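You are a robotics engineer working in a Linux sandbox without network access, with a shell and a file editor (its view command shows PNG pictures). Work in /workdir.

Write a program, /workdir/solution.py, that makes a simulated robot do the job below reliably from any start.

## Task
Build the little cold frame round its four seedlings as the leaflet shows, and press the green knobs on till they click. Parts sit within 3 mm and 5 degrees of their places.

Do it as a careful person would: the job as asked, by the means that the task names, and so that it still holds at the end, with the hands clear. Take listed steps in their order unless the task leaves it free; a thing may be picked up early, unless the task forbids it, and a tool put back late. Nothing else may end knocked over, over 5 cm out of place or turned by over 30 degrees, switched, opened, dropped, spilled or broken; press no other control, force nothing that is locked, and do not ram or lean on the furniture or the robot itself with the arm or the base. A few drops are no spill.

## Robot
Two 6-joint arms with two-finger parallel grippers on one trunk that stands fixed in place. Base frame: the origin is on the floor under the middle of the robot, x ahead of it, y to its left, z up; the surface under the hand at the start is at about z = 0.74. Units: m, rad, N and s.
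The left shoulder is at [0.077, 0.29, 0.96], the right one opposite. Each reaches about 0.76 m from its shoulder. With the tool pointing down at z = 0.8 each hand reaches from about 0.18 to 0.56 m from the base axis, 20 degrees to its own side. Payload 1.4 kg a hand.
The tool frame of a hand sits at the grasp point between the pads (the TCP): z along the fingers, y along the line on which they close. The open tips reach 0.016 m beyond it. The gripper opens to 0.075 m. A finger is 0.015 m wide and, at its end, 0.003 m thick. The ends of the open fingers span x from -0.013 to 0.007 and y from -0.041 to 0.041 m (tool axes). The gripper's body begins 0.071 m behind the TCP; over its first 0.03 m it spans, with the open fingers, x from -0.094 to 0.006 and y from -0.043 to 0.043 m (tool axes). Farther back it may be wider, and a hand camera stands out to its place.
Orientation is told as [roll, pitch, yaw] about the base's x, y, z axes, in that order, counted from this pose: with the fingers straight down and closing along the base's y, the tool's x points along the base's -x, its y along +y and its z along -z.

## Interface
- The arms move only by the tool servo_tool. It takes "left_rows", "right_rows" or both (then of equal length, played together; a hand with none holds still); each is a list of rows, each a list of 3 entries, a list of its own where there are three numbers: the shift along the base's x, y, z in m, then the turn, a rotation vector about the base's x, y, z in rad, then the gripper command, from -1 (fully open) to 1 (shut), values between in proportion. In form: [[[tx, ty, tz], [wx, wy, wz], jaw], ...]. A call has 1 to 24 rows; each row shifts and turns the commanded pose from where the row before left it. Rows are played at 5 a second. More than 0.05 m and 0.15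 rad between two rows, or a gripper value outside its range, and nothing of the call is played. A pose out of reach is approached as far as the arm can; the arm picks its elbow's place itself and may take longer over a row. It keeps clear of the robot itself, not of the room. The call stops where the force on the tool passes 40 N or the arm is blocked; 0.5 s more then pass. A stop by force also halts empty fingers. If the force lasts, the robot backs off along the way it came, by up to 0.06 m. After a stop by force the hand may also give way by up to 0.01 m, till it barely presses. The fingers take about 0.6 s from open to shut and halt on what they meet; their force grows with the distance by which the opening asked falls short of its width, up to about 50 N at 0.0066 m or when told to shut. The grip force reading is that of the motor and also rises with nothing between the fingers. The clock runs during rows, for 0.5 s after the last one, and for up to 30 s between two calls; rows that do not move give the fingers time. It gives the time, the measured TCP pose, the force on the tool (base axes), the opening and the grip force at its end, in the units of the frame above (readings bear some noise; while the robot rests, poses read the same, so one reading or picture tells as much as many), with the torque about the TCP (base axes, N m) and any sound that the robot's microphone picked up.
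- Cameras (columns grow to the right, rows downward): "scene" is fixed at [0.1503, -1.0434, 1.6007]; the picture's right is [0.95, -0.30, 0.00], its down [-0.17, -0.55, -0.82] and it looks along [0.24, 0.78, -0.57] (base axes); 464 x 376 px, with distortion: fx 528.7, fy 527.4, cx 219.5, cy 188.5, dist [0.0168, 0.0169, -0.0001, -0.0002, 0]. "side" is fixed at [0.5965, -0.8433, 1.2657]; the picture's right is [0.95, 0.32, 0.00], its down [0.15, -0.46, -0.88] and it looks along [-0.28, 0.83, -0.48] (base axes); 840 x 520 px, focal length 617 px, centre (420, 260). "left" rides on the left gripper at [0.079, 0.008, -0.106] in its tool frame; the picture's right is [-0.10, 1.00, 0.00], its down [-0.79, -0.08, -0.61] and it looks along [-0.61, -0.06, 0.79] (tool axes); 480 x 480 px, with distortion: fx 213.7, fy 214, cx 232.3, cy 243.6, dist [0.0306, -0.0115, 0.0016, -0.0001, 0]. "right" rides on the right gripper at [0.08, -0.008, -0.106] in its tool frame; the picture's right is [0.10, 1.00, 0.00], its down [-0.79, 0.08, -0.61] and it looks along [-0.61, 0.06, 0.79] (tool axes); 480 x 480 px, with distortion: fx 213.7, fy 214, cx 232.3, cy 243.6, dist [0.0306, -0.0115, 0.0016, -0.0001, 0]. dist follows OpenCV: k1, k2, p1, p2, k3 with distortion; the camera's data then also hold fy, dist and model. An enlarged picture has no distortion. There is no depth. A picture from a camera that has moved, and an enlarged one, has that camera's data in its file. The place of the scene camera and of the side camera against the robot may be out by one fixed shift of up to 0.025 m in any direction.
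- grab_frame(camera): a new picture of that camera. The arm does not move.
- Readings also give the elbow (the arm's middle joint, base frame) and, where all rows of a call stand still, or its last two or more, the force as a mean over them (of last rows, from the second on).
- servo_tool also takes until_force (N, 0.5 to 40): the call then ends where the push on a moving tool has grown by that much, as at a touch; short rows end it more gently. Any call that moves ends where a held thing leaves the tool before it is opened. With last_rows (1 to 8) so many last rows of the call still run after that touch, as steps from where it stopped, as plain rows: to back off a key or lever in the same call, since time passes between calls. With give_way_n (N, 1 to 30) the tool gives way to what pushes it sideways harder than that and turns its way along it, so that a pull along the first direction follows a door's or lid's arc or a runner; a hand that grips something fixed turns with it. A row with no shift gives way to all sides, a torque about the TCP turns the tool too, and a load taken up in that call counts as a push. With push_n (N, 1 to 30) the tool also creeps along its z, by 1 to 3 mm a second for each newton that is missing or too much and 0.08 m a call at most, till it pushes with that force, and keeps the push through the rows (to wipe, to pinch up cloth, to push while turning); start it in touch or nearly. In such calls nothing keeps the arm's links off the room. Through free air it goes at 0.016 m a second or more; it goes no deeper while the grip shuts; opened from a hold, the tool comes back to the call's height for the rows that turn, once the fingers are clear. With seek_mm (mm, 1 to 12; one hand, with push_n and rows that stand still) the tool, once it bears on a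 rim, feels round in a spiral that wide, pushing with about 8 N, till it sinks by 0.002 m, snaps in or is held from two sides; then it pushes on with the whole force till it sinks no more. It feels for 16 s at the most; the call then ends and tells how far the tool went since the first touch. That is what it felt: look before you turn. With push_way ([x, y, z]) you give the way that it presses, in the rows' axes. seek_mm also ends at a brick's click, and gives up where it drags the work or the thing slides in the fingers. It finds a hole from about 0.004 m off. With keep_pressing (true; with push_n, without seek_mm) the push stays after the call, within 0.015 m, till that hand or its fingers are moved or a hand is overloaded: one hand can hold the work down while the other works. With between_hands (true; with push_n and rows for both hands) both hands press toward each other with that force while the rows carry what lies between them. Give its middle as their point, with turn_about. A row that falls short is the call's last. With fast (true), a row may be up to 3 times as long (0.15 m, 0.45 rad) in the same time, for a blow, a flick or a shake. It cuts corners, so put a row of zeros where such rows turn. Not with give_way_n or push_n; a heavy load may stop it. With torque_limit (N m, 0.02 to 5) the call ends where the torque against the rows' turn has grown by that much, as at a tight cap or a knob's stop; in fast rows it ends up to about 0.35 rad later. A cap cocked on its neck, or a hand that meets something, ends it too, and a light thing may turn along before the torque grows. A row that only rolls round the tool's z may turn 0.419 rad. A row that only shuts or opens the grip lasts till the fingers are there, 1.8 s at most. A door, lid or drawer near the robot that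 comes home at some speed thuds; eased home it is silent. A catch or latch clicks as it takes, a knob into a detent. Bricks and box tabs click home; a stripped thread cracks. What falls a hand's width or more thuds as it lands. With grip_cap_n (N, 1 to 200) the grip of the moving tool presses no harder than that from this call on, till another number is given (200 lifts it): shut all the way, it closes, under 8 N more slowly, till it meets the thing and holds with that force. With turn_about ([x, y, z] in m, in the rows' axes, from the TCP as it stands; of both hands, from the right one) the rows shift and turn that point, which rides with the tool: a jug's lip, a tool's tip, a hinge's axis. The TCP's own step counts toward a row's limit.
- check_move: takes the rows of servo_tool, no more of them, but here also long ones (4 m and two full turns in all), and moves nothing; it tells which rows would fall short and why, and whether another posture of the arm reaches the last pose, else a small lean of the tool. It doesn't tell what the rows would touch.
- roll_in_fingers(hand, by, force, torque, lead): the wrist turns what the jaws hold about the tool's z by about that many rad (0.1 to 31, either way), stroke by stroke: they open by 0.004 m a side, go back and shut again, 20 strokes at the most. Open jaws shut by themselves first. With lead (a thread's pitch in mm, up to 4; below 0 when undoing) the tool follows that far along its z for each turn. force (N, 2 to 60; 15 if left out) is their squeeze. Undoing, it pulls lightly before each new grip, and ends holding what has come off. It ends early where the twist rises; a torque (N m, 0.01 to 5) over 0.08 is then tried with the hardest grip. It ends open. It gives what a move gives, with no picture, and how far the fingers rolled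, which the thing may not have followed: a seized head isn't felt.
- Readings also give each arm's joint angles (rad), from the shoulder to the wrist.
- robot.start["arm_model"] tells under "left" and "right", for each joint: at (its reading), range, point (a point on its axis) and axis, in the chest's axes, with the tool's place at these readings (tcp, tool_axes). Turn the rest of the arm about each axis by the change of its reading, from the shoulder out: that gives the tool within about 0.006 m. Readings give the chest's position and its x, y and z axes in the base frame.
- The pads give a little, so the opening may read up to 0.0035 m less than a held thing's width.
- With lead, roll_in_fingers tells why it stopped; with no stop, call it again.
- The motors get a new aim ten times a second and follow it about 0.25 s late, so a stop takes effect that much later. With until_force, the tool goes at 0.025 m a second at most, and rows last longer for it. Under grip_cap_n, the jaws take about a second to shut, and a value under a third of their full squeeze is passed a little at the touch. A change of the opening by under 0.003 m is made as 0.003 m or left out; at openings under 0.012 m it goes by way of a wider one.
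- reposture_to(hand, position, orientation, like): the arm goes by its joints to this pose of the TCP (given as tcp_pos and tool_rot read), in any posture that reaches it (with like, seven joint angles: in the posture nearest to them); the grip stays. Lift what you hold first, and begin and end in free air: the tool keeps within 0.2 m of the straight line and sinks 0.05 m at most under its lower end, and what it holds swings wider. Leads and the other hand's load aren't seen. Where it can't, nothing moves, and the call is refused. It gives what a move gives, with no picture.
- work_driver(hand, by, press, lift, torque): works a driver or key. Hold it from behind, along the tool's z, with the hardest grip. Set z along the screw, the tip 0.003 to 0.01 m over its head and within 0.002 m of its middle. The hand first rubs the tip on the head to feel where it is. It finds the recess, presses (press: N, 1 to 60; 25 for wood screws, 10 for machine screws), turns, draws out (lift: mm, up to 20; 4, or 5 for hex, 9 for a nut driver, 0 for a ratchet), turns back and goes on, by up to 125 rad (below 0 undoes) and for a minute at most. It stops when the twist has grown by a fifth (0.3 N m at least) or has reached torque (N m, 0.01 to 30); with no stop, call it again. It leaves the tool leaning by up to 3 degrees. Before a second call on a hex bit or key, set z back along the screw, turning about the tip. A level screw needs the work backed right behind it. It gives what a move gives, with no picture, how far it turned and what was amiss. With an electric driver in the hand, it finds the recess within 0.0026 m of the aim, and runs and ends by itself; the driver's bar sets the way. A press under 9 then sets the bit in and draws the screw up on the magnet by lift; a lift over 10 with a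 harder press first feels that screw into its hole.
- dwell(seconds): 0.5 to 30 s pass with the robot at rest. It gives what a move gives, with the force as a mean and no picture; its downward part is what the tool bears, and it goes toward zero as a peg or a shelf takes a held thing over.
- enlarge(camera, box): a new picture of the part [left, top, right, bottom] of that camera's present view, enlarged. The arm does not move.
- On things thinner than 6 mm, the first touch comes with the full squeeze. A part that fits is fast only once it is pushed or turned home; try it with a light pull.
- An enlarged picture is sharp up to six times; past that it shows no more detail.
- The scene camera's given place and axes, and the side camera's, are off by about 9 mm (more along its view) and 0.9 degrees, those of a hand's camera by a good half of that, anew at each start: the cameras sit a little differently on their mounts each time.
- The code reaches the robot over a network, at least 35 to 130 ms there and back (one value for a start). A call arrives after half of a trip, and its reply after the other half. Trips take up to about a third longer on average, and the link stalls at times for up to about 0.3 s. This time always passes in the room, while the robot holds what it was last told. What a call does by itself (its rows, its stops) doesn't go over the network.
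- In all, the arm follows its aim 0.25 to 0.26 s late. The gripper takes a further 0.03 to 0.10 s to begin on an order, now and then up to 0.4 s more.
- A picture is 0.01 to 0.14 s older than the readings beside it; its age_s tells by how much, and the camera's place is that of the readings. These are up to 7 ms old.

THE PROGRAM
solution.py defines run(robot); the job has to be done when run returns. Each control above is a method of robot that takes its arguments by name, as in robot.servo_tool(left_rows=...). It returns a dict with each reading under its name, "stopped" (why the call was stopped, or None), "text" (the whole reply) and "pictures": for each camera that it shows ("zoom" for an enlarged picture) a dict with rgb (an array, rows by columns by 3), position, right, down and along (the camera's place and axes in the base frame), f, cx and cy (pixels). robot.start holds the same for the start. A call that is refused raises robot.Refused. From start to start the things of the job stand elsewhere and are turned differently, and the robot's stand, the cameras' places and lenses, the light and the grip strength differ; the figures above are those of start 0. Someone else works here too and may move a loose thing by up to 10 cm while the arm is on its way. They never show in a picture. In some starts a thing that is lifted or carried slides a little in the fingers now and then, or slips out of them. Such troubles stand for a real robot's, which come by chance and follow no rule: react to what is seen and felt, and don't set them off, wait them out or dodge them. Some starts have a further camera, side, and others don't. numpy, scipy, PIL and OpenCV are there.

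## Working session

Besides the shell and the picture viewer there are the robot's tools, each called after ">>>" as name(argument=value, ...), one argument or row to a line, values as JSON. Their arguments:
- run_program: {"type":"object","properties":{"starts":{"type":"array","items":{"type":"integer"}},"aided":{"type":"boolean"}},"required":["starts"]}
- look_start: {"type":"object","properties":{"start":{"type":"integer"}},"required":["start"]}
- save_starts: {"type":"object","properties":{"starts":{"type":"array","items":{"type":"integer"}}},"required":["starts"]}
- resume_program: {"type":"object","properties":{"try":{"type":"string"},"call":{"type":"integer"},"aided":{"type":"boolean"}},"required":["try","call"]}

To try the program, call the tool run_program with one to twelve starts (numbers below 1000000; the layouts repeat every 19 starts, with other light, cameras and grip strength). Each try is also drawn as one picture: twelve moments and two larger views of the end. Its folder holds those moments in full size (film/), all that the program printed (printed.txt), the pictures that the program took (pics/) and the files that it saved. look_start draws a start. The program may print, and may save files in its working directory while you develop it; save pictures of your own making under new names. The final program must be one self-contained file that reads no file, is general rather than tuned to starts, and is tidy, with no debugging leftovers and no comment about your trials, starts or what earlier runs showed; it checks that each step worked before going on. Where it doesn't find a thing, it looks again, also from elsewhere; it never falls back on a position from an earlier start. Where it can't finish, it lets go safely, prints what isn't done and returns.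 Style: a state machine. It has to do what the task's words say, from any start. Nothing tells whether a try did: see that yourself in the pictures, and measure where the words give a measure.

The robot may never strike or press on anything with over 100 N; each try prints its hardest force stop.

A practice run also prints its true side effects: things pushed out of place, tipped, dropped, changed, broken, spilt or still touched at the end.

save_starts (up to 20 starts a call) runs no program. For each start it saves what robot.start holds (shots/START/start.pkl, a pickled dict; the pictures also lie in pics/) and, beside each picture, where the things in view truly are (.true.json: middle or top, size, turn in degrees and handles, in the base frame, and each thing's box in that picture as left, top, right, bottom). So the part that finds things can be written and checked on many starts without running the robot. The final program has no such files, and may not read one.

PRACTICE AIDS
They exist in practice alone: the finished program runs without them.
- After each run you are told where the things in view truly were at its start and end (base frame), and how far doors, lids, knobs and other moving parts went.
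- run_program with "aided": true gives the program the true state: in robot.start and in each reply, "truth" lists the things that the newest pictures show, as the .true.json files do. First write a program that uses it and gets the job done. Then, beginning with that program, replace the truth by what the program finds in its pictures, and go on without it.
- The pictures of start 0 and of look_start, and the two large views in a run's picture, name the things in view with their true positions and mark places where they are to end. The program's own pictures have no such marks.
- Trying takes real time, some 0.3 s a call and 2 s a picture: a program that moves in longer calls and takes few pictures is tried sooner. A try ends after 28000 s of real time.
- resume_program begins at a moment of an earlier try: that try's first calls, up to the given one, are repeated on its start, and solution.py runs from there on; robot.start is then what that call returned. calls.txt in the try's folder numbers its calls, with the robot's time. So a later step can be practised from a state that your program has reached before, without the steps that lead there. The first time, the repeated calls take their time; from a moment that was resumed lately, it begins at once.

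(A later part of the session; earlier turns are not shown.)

View /workdir/view/a.png

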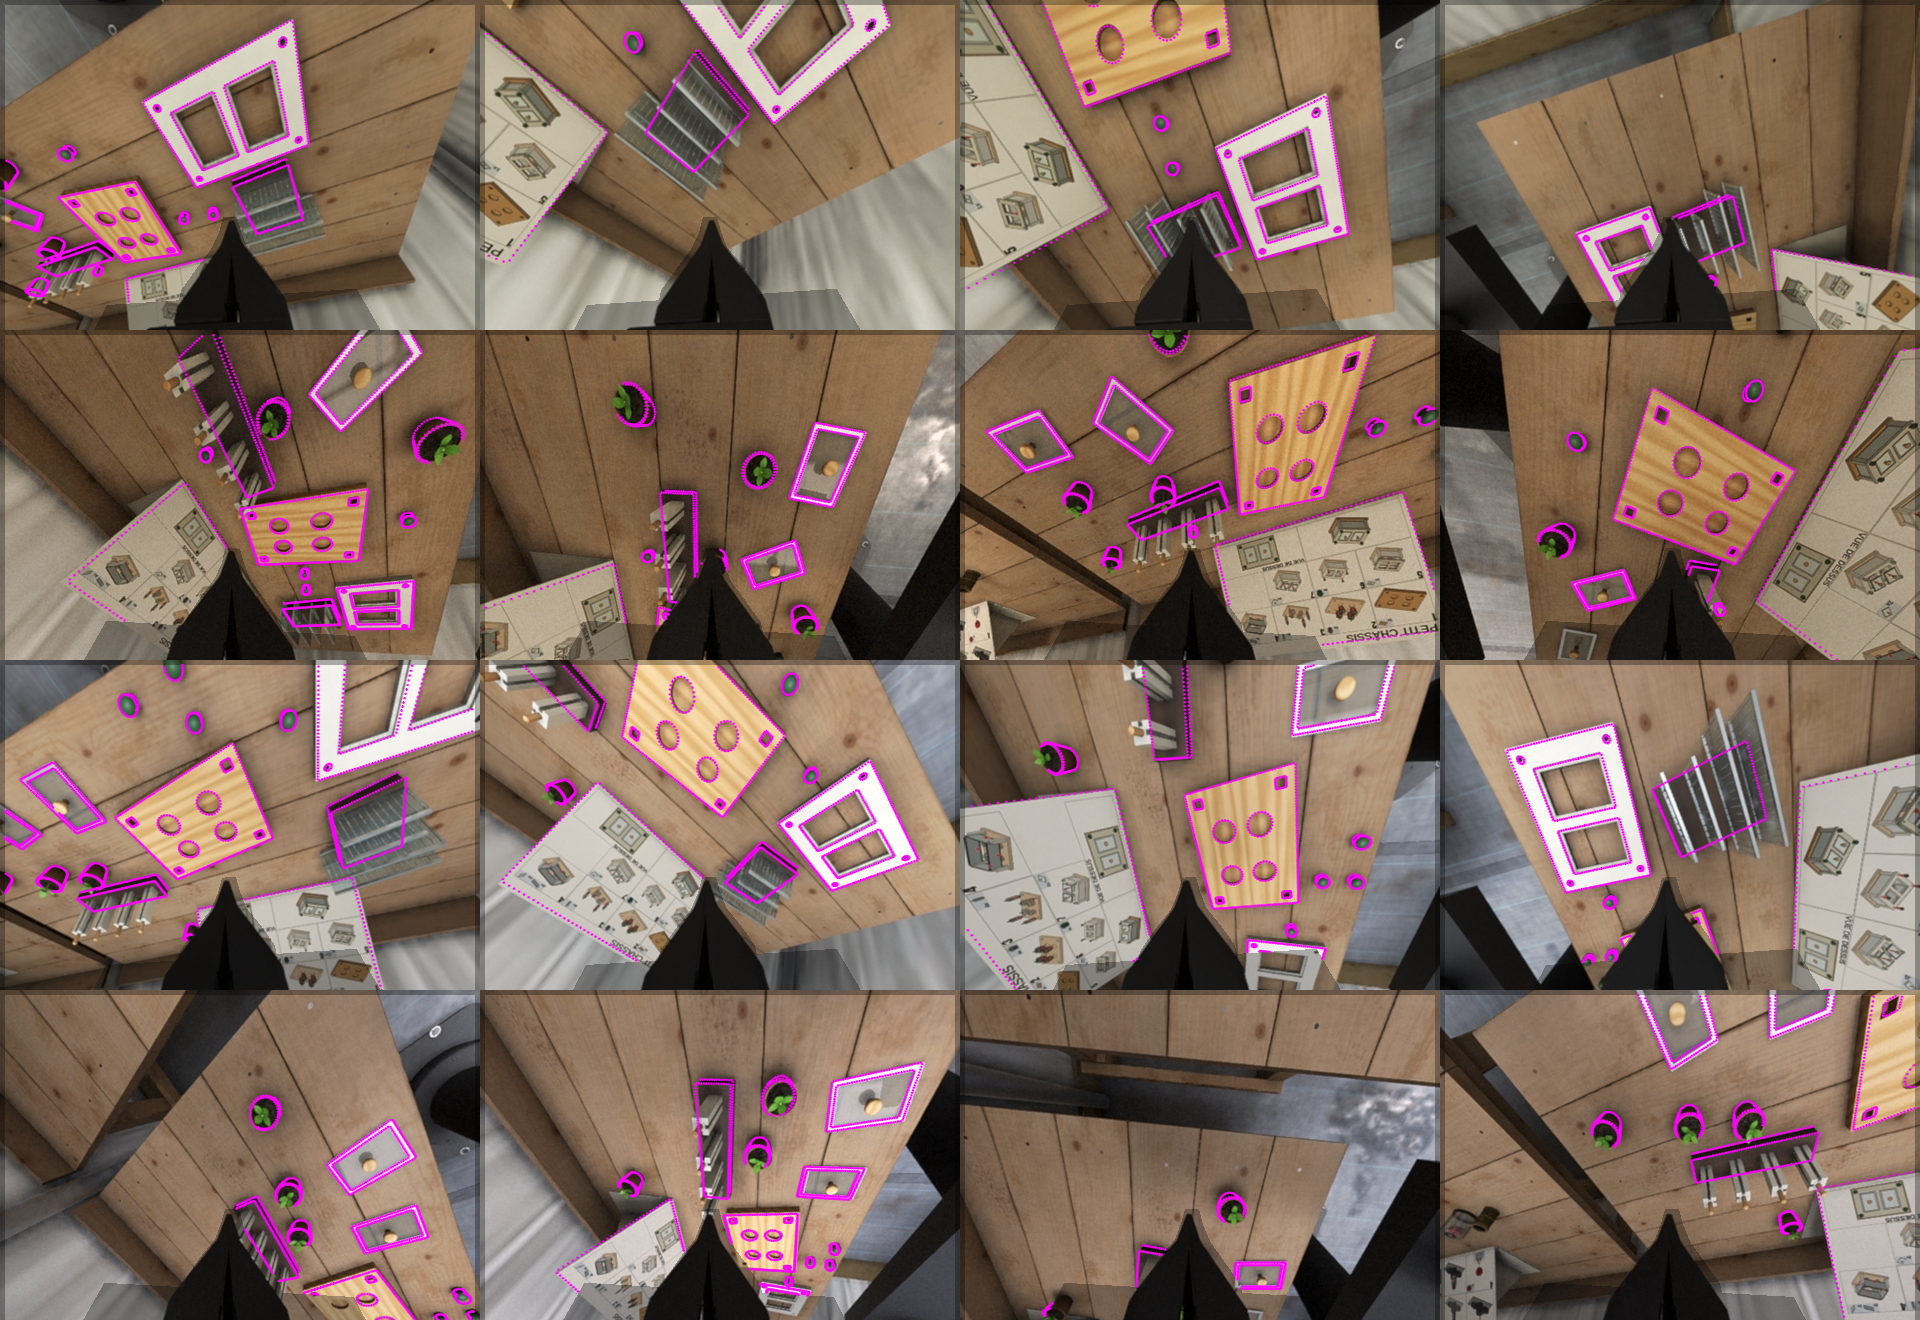

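```bash
cd /workdir; ls; ls src dev runs; wc -l src/*.py; cat src/a_geometry.py src/b_shapes.py
```

```text
dev
pics
runs
shots
solution.py
src
start0
view
dev:
__pycache__
build.py
cal.pkl
kin.py
m1.py
m2.py
m3.py
m4.py
m5.py
m_base.py
m_cal.py
m_col.py
m_err.py
m_err2.py
m_fing.py
m_fr.py
m_leaf.py
m_post.py
m_rest.py
m_tip.py
mont.py
pfit.py
probe.py
probe2.py
suffix.py
t_base.py
t_plan.py
trk0.py
truth.py
util.py
x_survey.py

runs:
002_start5
003_start5
005_start2
006_start6
006_start7
007_start2
008_start0
008_start1
008_start3
009_start13
009_start15
009_start4
009_start9

src:
a_geometry.py
b_shapes.py
c_vision.py
d_arm.py
e_bench.py
   90 src/a_geometry.py
  252 src/b_shapes.py
  196 src/c_vision.py
  246 src/d_arm.py
  141 src/e_bench.py
  925 total
import itertools

import cv2
import numpy as np
from scipy.optimize import least_squares
from scipy.sparse.csgraph import dijkstra
from scipy.spatial import ConvexHull
from scipy.spatial.transform import Rotation

# ----------------------------------------------------------------------------
# Poses: 4 x 4 matrices, single or stacked. Lengths are in metres.
# ----------------------------------------------------------------------------

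MM = 0.001
DEG = np.pi / 180
TABLE = 0.74


def shift(x=0.0, y=0.0, z=0.0):
    offset = np.stack(np.broadcast_arrays(x, y, z), -1)
    pose = np.tile(np.eye(4), offset.shape[:-1] + (1, 1))
    pose[..., :3, 3] = offset
    return pose


def turn(axis, angle):
    i, j = {'x': (1, 2), 'y': (2, 0), 'z': (0, 1)}[axis]
    pose = np.tile(np.eye(4), np.shape(angle) + (1, 1))
    pose[..., i, i] = pose[..., j, j] = np.cos(angle)
    pose[..., j, i] = np.sin(angle)
    pose[..., i, j] = -np.sin(angle)
    return pose


def twist(step):
    """The pose that six numbers give: a shift and a rotation vector."""
    step = np.array(step, float)
    pose = shift(step[..., 0], step[..., 1], step[..., 2])
    pose[..., :3, :3] = Rotation.from_rotvec(step[..., 3:]).as_matrix()
    return pose


def untwist(pose):
    return np.concatenate([pose[..., :3, 3], Rotation.from_matrix(pose[..., :3, :3]).as_rotvec()], -1)


def inverse(pose):
    return np.linalg.inv(pose)


def carry(pose, points):
    return points @ np.swapaxes(pose[..., :3, :3], -1, -2) + pose[..., None, :3, 3]


def step_between(start, end):
    """Shift and rotation vector, both in the world's axes, from one pose to another."""
    step = untwist(end @ inverse(start))
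    step[..., :3] = end[..., :3, 3] - start[..., :3, 3]
    return step


def stepped(pose, step):
    moved = twist(step)
    moved[..., :3, :3] = moved[..., :3, :3] @ pose[..., :3, :3]
    moved[..., :3, 3] += pose[..., :3, 3]
    return moved


def norm(vectors):
    return np.linalg.norm(vectors, axis=-1)


def unit(vectors):
    return vectors / (norm(vectors)[..., None] + 1e-12)


def heading(pose):
    return np.arctan2(pose[..., 1, 0], pose[..., 0, 0])


def lean(pose):
    return np.arccos(np.clip(pose[..., 2, 2], -1, 1))


def upright(pose, height):
    return shift(pose[0, 3], pose[1, 3], height) @ turn('z', heading(pose))


def grid(*axes):
    return np.array(list(itertools.product(*axes)), float)
from a_geometry import *

# ----------------------------------------------------------------------------
# Shapes. They are written down in millimetres.
# ----------------------------------------------------------------------------

ANY, PINE, PALE, GREEN, BLACK = (0, 0, 0), (1, 1, 0), (0, 0, 1), (-1, 0, 0), (-1, -1, -1)


def block(x, y, z):
    """Corners of a box; each argument is a half size or a range."""
    return grid(*[(-a, a) if np.isscalar(a) else a for a in (x, y, z)])


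def ring(radius, z, x=0.0, y=0.0, count=12):
    angle = np.arange(count) * 2 * np.pi / count
    return np.stack([x + radius * np.cos(angle), y + radius * np.sin(angle), z + 0 * angle], 1)


def drum(*profile, x=0.0):
    return np.vstack([ring(radius, z, x) for z, radius in profile])


def oblong(half_x, half_y, z, x=0.0, y=0.0):
    return np.array([(x + a * half_x, y + b * half_y, z) for a, b in ((-1, -1), (1, -1), (1, 1), (-1, 1))])


def line(start, end, tint=ANY, spacing=4.0):
    """Edge samples: place, direction, and the colour that grows toward the left of the edge."""
    start, end = np.array(start, float), np.array(end, float)
    length = norm(end - start)
    count = max(1, round(length / spacing))
    along = 0.5 + ((np.arange(count) + 0.5) / count - 0.5) * max(0.0, 1 - 1 / length)
    places = (start + along[:, None] * (end - start)) * MM
    return np.hstack([places, np.tile(np.r_[unit(end - start), tint], (count, 1))])


def outline(corners, tint=ANY, spacing=4.0):
    return np.vstack([line(a, b, tint, spacing) for a, b in zip(corners, np.roll(corners, -1, 0))])


def circle(radius, z, x=0.0, y=0.0, tint=ANY, count=24):
    along = np.cross((0, 0, 1), ring(1, 0, count=count))
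    return np.hstack([ring(radius, z, x, y, count) * MM, along, np.tile(tint, (count, 1))])


def uprights(corners, height, spacing=4.0):
    return np.vstack([line(corner, corner + np.array([0, 0, height]), ANY, spacing) for corner in corners])


def skin(corners, spacing):
    """Points spread over the surface of a convex solid."""
    points = []
    for triangle in corners[ConvexHull(corners).simplices]:
        count = int(norm(triangle - np.roll(triangle, 1, 0)).max() / spacing * 1.5) + 1
        shares = grid(range(count + 1), range(count + 1))
        shares = shares[shares.sum(1) <= count] / count
        points.append(triangle[0] + shares @ (triangle[1:] - triangle[0]))
    points = np.vstack([corners] + points)
    kept = np.unique(np.round(points / spacing), axis=0, return_index=True)[1]
    return points[np.union1d(kept, np.arange(len(corners)))]


class Shape:
    """Convex solids for collisions and shadows, edges for fitting, colour marks for searching.

    cones: (z0, r0, z1, r1) and balls: (z, r), both on the z axis, give edges that depend on the eye.
    marks: (colour map, weight, points); symmetry: the turn that leaves the look unchanged, 0 for any.
    """

    def __init__(self, solids, edges=(), cones=(), balls=(), marks=(), symmetry=np.pi, spacing=10.0):
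        self.solids = [np.array(corners, float) * MM for corners in solids]
        faces = [np.unique(ConvexHull(corners).equations.round(6), axis=0) for corners in self.solids]
        self.planes = np.stack([np.resize(f, (max(map(len, faces)), 4)) for f in faces])
        self.skin = np.vstack([skin(corners, spacing * MM) for corners in self.solids])
        self.centre = (self.skin.min(0) + self.skin.max(0)) / 2
        self.radius = norm(self.skin - self.centre).max()
        self.edges = np.vstack([np.zeros((0, 9)), *edges])
        self.cones, self.balls = np.array(cones) * MM, np.array(balls) * MM
        self.marks = [(name, weight, np.array(points, float) * MM) for name, weight, points in marks]
        self.symmetry = symmetry

    def edges_from(self, eye):
        edges = [self.edges]
        for z0, r0, z1, r1 in self.cones:
            share, side = grid(np.linspace(0.1, 0.9, max(3, int((z1 - z0) / 0.0025))), (-1, 1)).T
            z, radius, slope = z0 + share * (z1 - z0), r0 + share * (r1 - r0), (r0 - r1) / (z1 - z0)
            cosine = (radius + slope * (z - eye[2])) / (norm(eye[:2]) + 1e-6)
            angle = np.arctan2(eye[1], eye[0]) + side * np.arccos(cosine.clip(-1, 1))
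            places = np.stack([radius * np.cos(angle), radius * np.sin(angle), z], 1)
            along = unit(np.cross(np.stack([np.cos(angle), np.sin(angle), slope + 0 * z], 1), places - eye))
            edges.append(np.hstack([places, along, 0 * along])[abs(cosine) < 0.95])
        for z, radius in self.balls:
            toward = eye - (0, 0, z)
            sine = radius / norm(toward)
            across = unit(np.cross(toward, (0.01, 0.02, 1)))
            outward = ring(1, 0, count=36) @ np.stack([across, np.cross(unit(toward), across), 0 * across])
            places = (0, 0, z) + radius * (sine * unit(toward) + np.sqrt(1 - sine ** 2) * outward)
            edges.append(np.hstack([places, np.cross(unit(toward), outward), np.tile(GREEN, (36, 1))]))
        return np.vstack(edges)

    def distance(self, points):
        """Distance of points in the shape's frame from it; too small off the corners, below 0 inside."""
        heights = points @ self.planes[..., :3].reshape(-1, 3).T + self.planes[..., 3].ravel()
        return heights.reshape(points.shape[:-1] + self.planes.shape[:2]).max(-1).min(-1)

    def hides(self, points, eye, margin):
        """Which points the shape, grown by the margin, hides from the eye."""
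        normals, offsets = self.planes[..., :3], self.planes[..., 3] - margin
        height = np.einsum('nk,spk->nsp', points, normals) + offsets
        rate = normals @ eye + offsets - height
        crossing = -height / np.where(rate == 0, 1e-12, rate)
        enter = np.where(rate < 0, crossing, 0).max(-1).clip(0, None)
        leave = np.where(rate >= 0, crossing, 1).min(-1).clip(None, 1)
        return (enter < leave).any(-1)


CORNERS = [(95, 65), (-95, 65), (-95, -65), (95, -65)]
WELLS = [(42, 30), (-42, 30), (-42, -30), (42, -30)]
POST_HOLES = [-84, -28, 28, 84]
PANE_SLOTS = [-60, -20, 20, 60]
BOARD, POST_HEIGHT, PEG_TOP, TENON, FRAME_HEIGHT, PANE_HEIGHT = 22.0, 91.5, 119.0, 15.0, 16.0, 91.0


def border(half_x, half_y, z):
    return outline(oblong(half_x, half_y, z), spacing=25)[:, :3] / MM


def base_shape():
    """The origin is in the middle of the top face."""
    edges = [outline(oblong(115, 85, 0), PINE)]
    edges += [outline(oblong(7.3, 7.3, 0, x, y)[::-1], PINE, 2.5) for x, y in CORNERS]
    edges += [circle(19.4, 0, x, y) for x, y in WELLS]
    marks = [('pine', 1, border(105, 75, 0)), ('pine', -1, border(130, 100, 0))]
    return Shape([block(115, 85, (-BOARD, 0))], edges, marks=marks, spacing=15)


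def pot_shape():
    edges = [circle(23, 42.5, count=36), circle(20.9, 42.5, count=36), circle(17.2, 0, count=36)]
    marks = [('leaf', 1, ring(4, 62, count=4)), ('dark', 0.5, ring(12, 38, count=6)), ('dark', 0.3, ring(8, 14, count=4))]
    solids = [drum((0, 17.2), (42.5, 23)), drum((52, 3), (62, 17), (72, 10))]
    return Shape(solids, edges, cones=[(0, 17.2, 42.5, 23)], marks=marks, symmetry=0, spacing=8)


def post_shape():
    """The origin is at the shoulder; the grooves face +x and +y."""
    section = np.array([(-11, -11), (11, -11), (11, -2.65), (6, -2.65), (6, 2.65), (11, 2.65), (11, 11),
                        (2.65, 11), (2.65, 6), (-2.65, 6), (-2.65, 11), (-11, 11)])
    foot = np.c_[section, np.zeros(12)]
    edges = [outline(foot + (0, 0, POST_HEIGHT), ANY, 2), uprights(foot[[0, 1, 2, 5, 6, 7, 10, 11]], POST_HEIGHT, 6)]
    edges += [line(foot[k], foot[(k + 1) % 12], ANY, 2) for k in (0, 1, 5, 6, 10, 11)]
    edges += [outline(oblong(7, 7, 2 - TENON), ANY, 2), uprights(oblong(7, 7, 2 - TENON), TENON - 2, 2)]
    solids = [block(11, 11, (0, POST_HEIGHT)), block(7, 7, (2 - TENON, 0)),
              drum((POST_HEIGHT, 4), (PEG_TOP - 2, 4), (PEG_TOP, 2))]
    return Shape(solids, edges, cones=[(POST_HEIGHT, 4, PEG_TOP - 2, 4)], symmetry=2 * np.pi, spacing=7)


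def pane_shape(length):
    """The origin is in the middle of the lower edge, which runs along x. Only the two strips are opaque."""
    edges, strips = [], [(1.5, 7.5), (PANE_HEIGHT - 7.5, PANE_HEIGHT - 1.5)]
    for low, high in strips:
        for z in (low, high):
            corners = oblong(length / 2, 2.1, z)
            edges += [line(corners[k], corners[(k + 1) % 4], ANY, 1.2 if k % 2 else 6) for k in range(4)]
        edges.append(uprights(oblong(length / 2, 2.1, low), high - low, 2))
    shape = Shape([block(length / 2, 2.1, (0, PANE_HEIGHT))], edges, spacing=8)
    shape.opaque = Shape([block(length / 2, 2.1, strip) for strip in strips])
    return shape


def frame_shape():
    edges = [outline(oblong(110, 80, FRAME_HEIGHT), PALE)]
    edges += [circle(4.6, FRAME_HEIGHT, x, y, BLACK, 12) for x, y in CORNERS]
    edges += [outline(oblong(36.5, 52, FRAME_HEIGHT, x)) for x in (-44.5, 44.5)]
    rails = [(110, (-80, -52)), (110, (52, 80)), ((-110, -81), 52), ((81, 110), 52), (8, 52)]
    solids = [block(x, y, (0, FRAME_HEIGHT)) for x, y in rails]
    solids += [block(x, y, (0, 10.3)) for x, y in [(81, (-52, -47)), (81, (47, 52)), ((-81, -76), 47), ((76, 81), 47), (13, 47)]]
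    marks = [('pale', 1, np.vstack([border(100, 70, 16), grid([0], (-30, 0, 30), [16])])),
             ('pale', -0.5, border(126, 96, 8)), ('pale', -0.5, grid((-45, 45), (-20, 0, 20), [5]))]
    return Shape(solids, edges, marks=marks, spacing=12)


def knob_shape():
    marks = [('knob', 1, np.vstack([ring(4, 16, count=4), [(0, 0, 8)]])), ('knob', -1, ring(24, 14, count=8))]
    solids = [drum((0, 8), (11, 8)), drum((10, 7.5), (16.5, 10), (24, 6.5))]
    return Shape(solids, [circle(8, 0)], [(0, 8, 10, 8)], [(16.5, 10)], marks, symmetry=0, spacing=6)


def lid_shape():
    edges = [outline(oblong(35.5, 51, 4), PALE, 3), outline(oblong(29.2, 44.7, 4)[::-1], PALE, 3)]
    marks = [('pale', 1, border(31, 46.5, 4)), ('pale', -0.7, border(44, 60, 2)), ('pale', -0.3, [(0, 0, 26)])]
    solids = [block(35.5, 51, (0, 4)), drum((4, 5), (20, 5)), drum((20, 8), (25, 10), (31, 6))]
    return Shape(solids, edges, marks=marks)


def post_rack_shape():
    """The posts stand in a row along y."""
    edges = [outline(oblong(28, 110, BOARD)), outline(oblong(28, 110, 0))]
    marks = [('pale', 1, grid([0], POST_HOLES, (45, 75, 105))), ('dark', 0.7, border(21, 103, BOARD)),
             ('pale', -0.3, grid([0], (-120, -56, 0, 56, 120), [105]))]
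    return Shape([block(28, 110, (0, BOARD))], edges, marks=marks, spacing=15)


def pane_rack_shape():
    """The slots run along x; the long panes stand toward +y."""
    edges = [outline(oblong(56, 75, BOARD)), outline(oblong(56, 75, 0))]
    panes = np.vstack([grid(np.linspace(-1, 1, 4) * (80 if y > 0 else 50), [y], (30, 90)) for y in PANE_SLOTS])
    marks = [('pale', 1, panes), ('pale', -0.7, np.vstack([border(105, 85, 90), grid((-80, 80), [-55], (30, 90))])),
             ('dark', 0.3, border(50, 70, 12))]
    return Shape([block(56, 75, (0, BOARD))], edges, marks=marks, symmetry=2 * np.pi, spacing=15)


def leaflet_shape():
    """The origin is in the middle of the lower edge; the sheet leans back toward +x."""
    def on_sheet(points):
        return carry(turn('y', -60 * DEG), np.array(points, float))

    sheet = on_sheet(oblong(148, 208, 0, x=148))
    marks = [('pale', 1, on_sheet(grid((20, 60, 130), (-195, -100, 0, 100, 195), [0]))),
             ('pale', -0.5, grid((-25, -10), (-180, -90, 0, 90, 180), [0])),
             ('pale', -0.3, on_sheet(grid((10, 30), (-235, 235), [0])))]
    return Shape([np.vstack([sheet, oblong(90, 208, 0, x=90)])], [outline(sheet, ANY, 10)], marks=marks,
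                 symmetry=2 * np.pi, spacing=60)


SHAPES = {'base': base_shape(), 'pot': pot_shape(), 'post': post_shape(), 'long pane': pane_shape(177),
          'short pane': pane_shape(117), 'frame': frame_shape(), 'knob': knob_shape(), 'lid': lid_shape(),
          'post rack': post_rack_shape(), 'pane rack': pane_rack_shape(), 'leaflet': leaflet_shape()}


class Thing:
    def __init__(self, kind, pose, shape=None):
        self.kind, self.pose, self.shape = kind, pose, shape or SHAPES[kind]

    def middle(self):
        return carry(self.pose, self.shape.centre[None])[0]

    def corners(self):
        return carry(self.pose, np.vstack(self.shape.solids))


def clearance(points, things, enough=0.03):
    """For each row of points its least distance from the table and the things, exact up to enough."""
    least = np.minimum(points[..., 2].min(-1) - TABLE, enough)
    for thing in things:
        corners = thing.corners()
        rows, columns = np.nonzero(points[..., 2] < corners[:, 2].max() + enough)
        low = points[rows, columns]
        near = ((low > corners.min(0) - enough) & (low < corners.max(0) + enough)).all(1)
        if near.any():
            np.minimum.at(least, rows[near], thing.shape.distance(carry(inverse(thing.pose), low[near])))
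    return least
```

```bash
cd /workdir; cat src/c_vision.py
```

```text
from b_shapes import *

# ----------------------------------------------------------------------------
# Vision: a colour search finds things, an edge fit measures them.
# ----------------------------------------------------------------------------

WORK_AREA = (0.18, 0.84, -0.6, 0.68)
CELL = 4 * MM


def camera_pose(picture):
    pose = shift(*picture['position'])
    pose[:3, :3] = Rotation.from_matrix(np.transpose([picture[k] for k in ('right', 'down', 'along')])).as_matrix()
    return pose


def project(picture, pose, points):
    """Pixels and depths of points in the world, for a camera at the pose."""
    seen = carry(inverse(pose), points)
    depth = np.maximum(seen[..., 2], 0.005)
    return seen[..., :2] / depth[..., None] * picture['f'] + (picture['cx'], picture['cy']), depth


def lookup(image, pixels):
    flat = pixels.reshape(len(pixels), -1, 2).astype(np.float32)
    values = cv2.remap(image, flat, None, cv2.INTER_LINEAR, borderMode=cv2.BORDER_REPLICATE)
    return values.reshape(pixels.shape[:-1] + image.shape[2:])


def ramp(values, low, high):
    return np.clip((values - low) / (high - low), 0, 1)


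class View:
    """A picture, its camera's pose, and the part of it that the robot's solids (screens) leave clear."""

    def __init__(self, picture, pose, screens=(), table_colour=None):
        self.picture, self.pose, self.table_colour = picture, pose, table_colour
        self.rgb = picture['rgb'].astype(np.float32)
        self.maps = None
        self.clear = np.zeros(self.rgb.shape[:2], np.float32)
        self.clear[3:-3, 3:-3] = 1
        for corners in screens:
            pixels, depth = self.project(corners)
            if depth.max() > 0.02:
                cv2.fillConvexPoly(self.clear, cv2.convexHull(pixels.astype(np.int32)), 0)
        self.clear = cv2.erode(self.clear, np.ones((5, 5), np.uint8))

    def project(self, points):
        return project(self.picture, self.pose, points)

    def colours(self):
        """Warmth, greenness and brightness."""
        red, green, blue = np.moveaxis(np.log(cv2.GaussianBlur(self.rgb, (0, 0), 0.9) + 6), 2, 0)
        return np.dstack([red - blue, green - (red + blue) / 2, (red + green + blue) / 3])

    def measure_table(self):
        pixels = self.project(grid(np.arange(0.25, 0.7, 0.01), np.arange(-0.45, 0.5, 0.01), [TABLE]))[0]
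        colours = lookup(self.colours(), pixels)[lookup(self.clear, pixels) > 0.5]
        wood = colours[colours[:, 0] > np.percentile(colours[:, 0], 70) - 0.15]
        self.table_colour = np.median(wood, 0)

    def colour_map(self, name):
        if self.maps is None:
            warm, green, light = np.moveaxis(self.colours() - self.table_colour.astype(np.float32), 2, 0)
            cold, plant = ramp(warm, -0.1, -0.3), ramp(green, 0.13, 0.25)
            self.maps = {'pale': cold * (1 - plant) * ramp(light, -0.8, -0.4), 'dark': ramp(light, -0.25, -0.6),
                         'pine': ramp(green, 0.02, 0.055) * ramp(warm, -0.3, -0.12) * ramp(light, -0.4, -0.1) * (1 - plant),
                         'knob': plant * ramp(warm, -0.2, -0.4), 'leaf': plant * ramp(warm, -0.4, -0.2)}
        return self.maps[name]


def search(shape, views, area=WORK_AREA, level=TABLE, count=4):
    """Upright poses at which the shape's colour marks match the views, the best first, with their scores."""
    pad = int(max(norm(points[:, :2]).max() for _, _, points in shape.marks) / CELL) + 2
    xs, ys = [np.arange(low - pad * CELL, high + pad * CELL, CELL) for low, high in (area[:2], area[2:])]
    plane = np.dstack([*np.meshgrid(xs, ys, indexing='ij'), np.zeros((len(xs), len(ys)))])
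    layers = {}
    for name, z in {(name, z) for name, _, points in shape.marks for z in points[:, 2]}:
        total, weight = 0.0, 1e-3
        for view in views:
            pixels, depth = view.project(plane + (0, 0, level + z))
            trust = lookup(view.clear, pixels) * (0.4 / np.maximum(depth, 0.2)).astype(np.float32)
            total, weight = total + trust * lookup(view.colour_map(name), pixels), weight + trust
        layers[name, z] = total / weight
    yaws = np.arange(0, shape.symmetry, 6 * DEG) if shape.symmetry else [0.0]
    scores = np.zeros((len(yaws), len(xs) - 2 * pad, len(ys) - 2 * pad), np.float32)
    for score, yaw in zip(scores, yaws):
        for name, weight, points in shape.marks:
            for (i, j), z in zip(np.round(carry(turn('z', yaw), points)[:, :2] / CELL).astype(int) + pad, points[:, 2]):
                score += layers[name, z][i:i + score.shape[0], j:j + score.shape[1]] * (weight / len(points))
    scores /= sum(weight for _, weight, _ in shape.marks if weight > 0)
    found, apart = [], int(min(shape.radius, 0.04) / CELL) + 1
    for _ in range(count):
        k, i, j = np.unravel_index(scores.argmax(), scores.shape)
        found.append((shift(xs[i + pad], ys[j + pad], level) @ turn('z', yaws[k]), float(scores[k, i, j])))
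        scores[:, max(i - apart, 0):i + apart, max(j - apart, 0):j + apart] = -1
    return found


def spread(x=0.0, y=0.0, z=0.0, roll=0.0, pitch=0.0, yaw=0.0, about=None):
    """How far a pose may be off (mm and degrees), along and about the axes of a frame in the thing."""
    sizes = np.array([x * MM, y * MM, z * MM, roll * DEG, pitch * DEG, yaw * DEG])
    axes, pivot = (np.eye(3), np.zeros(3)) if about is None else (about[:3, :3], about[:3, 3])
    columns = np.block([[axes, np.cross(pivot, axes.T).T], [np.zeros((3, 3)), axes]])
    return (columns * sizes)[:, sizes > 0]


def visible_edges(thing, view, others):
    """The thing's edge samples that nothing hides in the view."""
    eye = view.pose[:3, 3]
    own_eye = carry(inverse(thing.pose), eye[None])[0]
    edges = thing.shape.edges_from(own_eye)
    edges = edges[~getattr(thing.shape, 'opaque', thing.shape).hides(edges[:, :3], own_eye, -0.25 * MM)]
    places = carry(thing.pose, edges[:, :3])
    shown = lookup(view.clear, view.project(places)[0]) > 0.5
    rays = unit(places - eye)
    for other in others:
        centre = other.middle() - eye
        near = shown & (norm(np.cross(rays, centre)) < other.shape.radius + 0.002)
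        if other is not thing and near.any():
            inward = inverse(other.pose)
            starts = carry(inward, places[near] - 0.002 * rays[near])
            shown[near] = ~other.shape.hides(starts, carry(inward, eye[None])[0], 0.5 * MM)
    return edges[shown]


class Probe:
    """The edges that a picture shows across a thing's edge samples, and how a change of pose moves the samples."""

    def __init__(self, view, pose, edges):
        local = inverse(view.pose) @ pose
        points, along = carry(local, edges[:, :3]), edges[:, 3:6] @ local[:3, :3].T
        depth, focal = np.maximum(points[:, 2:], 0.005), view.picture['f']
        flat = points[:, :2] / depth
        tangent = unit(along[:, :2] - flat * along[:, 2:])
        self.normal = tangent[:, ::-1] * (1, -1)
        self.pixels = flat * focal + (view.picture['cx'], view.picture['cy'])
        pull = np.hstack([self.normal, -(self.normal * flat).sum(1, keepdims=True)]) * focal / depth @ local[:3, :3]
        self.jacobian = np.hstack([pull, np.cross(edges[:, :3], pull)])
        self.scale = focal / depth[:, 0]
        self.view, self.tangent, self.tints = view, tangent, edges[:, 6:]

    def scan(self, half):
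        """Offsets (pixels) of the edges within half a width, and their strengths from 0 to 1."""
        offsets = np.arange(-half - 1, half + 1.01, 0.5)
        across = self.pixels[:, None] + offsets[:, None] * self.normal[:, None]
        profile = sum(lookup(self.view.rgb, across + k * self.tangent[:, None]) for k in (-1.5, -0.5, 0.5, 1.5)) / 4
        slope = profile[:, 2:] - profile[:, :-2]
        size = norm(slope) * (np.einsum('nkc,nc->nk', slope, self.tints) >= 0)
        size = cv2.GaussianBlur(size, (5, 1), 1.0)
        before, middle, after = size[:, :-2], size[:, 1:-1], size[:, 2:]
        peak = (middle > before) & (middle >= after)
        exact = offsets[2:-2] + peak * 0.25 * (before - after) / np.minimum(before - 2 * middle + after, -1e-6)
        contrast = middle / (profile[:, 2:-2].mean(2) + 40)
        return exact, peak * ramp(contrast, 0.015, 0.1)


def attract(jacobian, offsets, strengths, start, steps, widths):
    """Draws each of the trial steps toward the nearest edges. Gives the best one and its share of samples on an edge."""
    rows, middle = np.arange(len(jacobian)), (offsets.shape[1] - 1) / 2
    pairs = (jacobian[:, :, None] * jacobian[:, None]).reshape(len(rows), -1)
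    for width in widths:
        bell = np.exp(-0.5 * (np.arange(-int(6 * width), int(6 * width) + 1) / (2 * width)) ** 2)[None]
        pull, aim = [cv2.filter2D(table, -1, bell, borderType=cv2.BORDER_CONSTANT)
                     for table in (strengths.astype(float), strengths * offsets)]
        for _ in range(3):
            bins = np.round(2 * steps @ jacobian.T + middle).astype(int).clip(0, offsets.shape[1] - 1)
            support = pull[rows, bins].clip(1e-6, None)
            weights = support / (support + 0.3) * (20 / len(rows)) / (0.35 * width) ** 2
            normal = (weights @ pairs).reshape(len(steps), len(start), -1) + np.eye(len(start))
            slope = (weights * aim[rows, bins] / support) @ jacobian - start
            steps = np.linalg.solve(normal, slope[..., None])[..., 0]
    shares = support.clip(0, 1).mean(1)
    best = (shares - 0.004 * norm(steps + start) ** 2).argmax()
    return steps[best], shares[best]


def fit(thing, views, freedom, others=()):
    """The thing's pose that best matches the views' edges, within the freedom, and the share of it that matches."""
    trial, amounts, share = Thing(thing.kind, thing.pose, thing.shape), np.zeros(freedom.shape[1]), 0.0
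    others = [other for other in others if other is not thing]
    for boldness, count in ((1.0, 120), (0.2, 20), (0.0, 1)):
        seen = [(view, visible_edges(trial, view, others)) for view in views]
        probes = [Probe(view, trial.pose, edges) for view, edges in seen if len(edges) >= 8]
        if not probes:
            return thing.pose, 0.0
        jacobian = np.vstack([probe.jacobian for probe in probes]) @ freedom
        doubt = min(boldness * np.percentile(norm(jacobian), 80), 25.0)
        offsets, strengths = [np.vstack(part) for part in zip(*[probe.scan(int(2.5 * doubt) + 4) for probe in probes])]
        steps = np.random.default_rng(0).normal(0, 1.1 * boldness, (count, len(amounts)))
        steps[0] = 0
        widths = np.geomspace(max(doubt / 4, 1.0), 1.0 if boldness else 0.7, 3)
        step, share = attract(jacobian, offsets, strengths, amounts, steps, widths)
        trial.pose, amounts = trial.pose @ twist(freedom @ step), amounts + step
    return trial.pose, float(share * min(1.0, len(jacobian) / 40))
```

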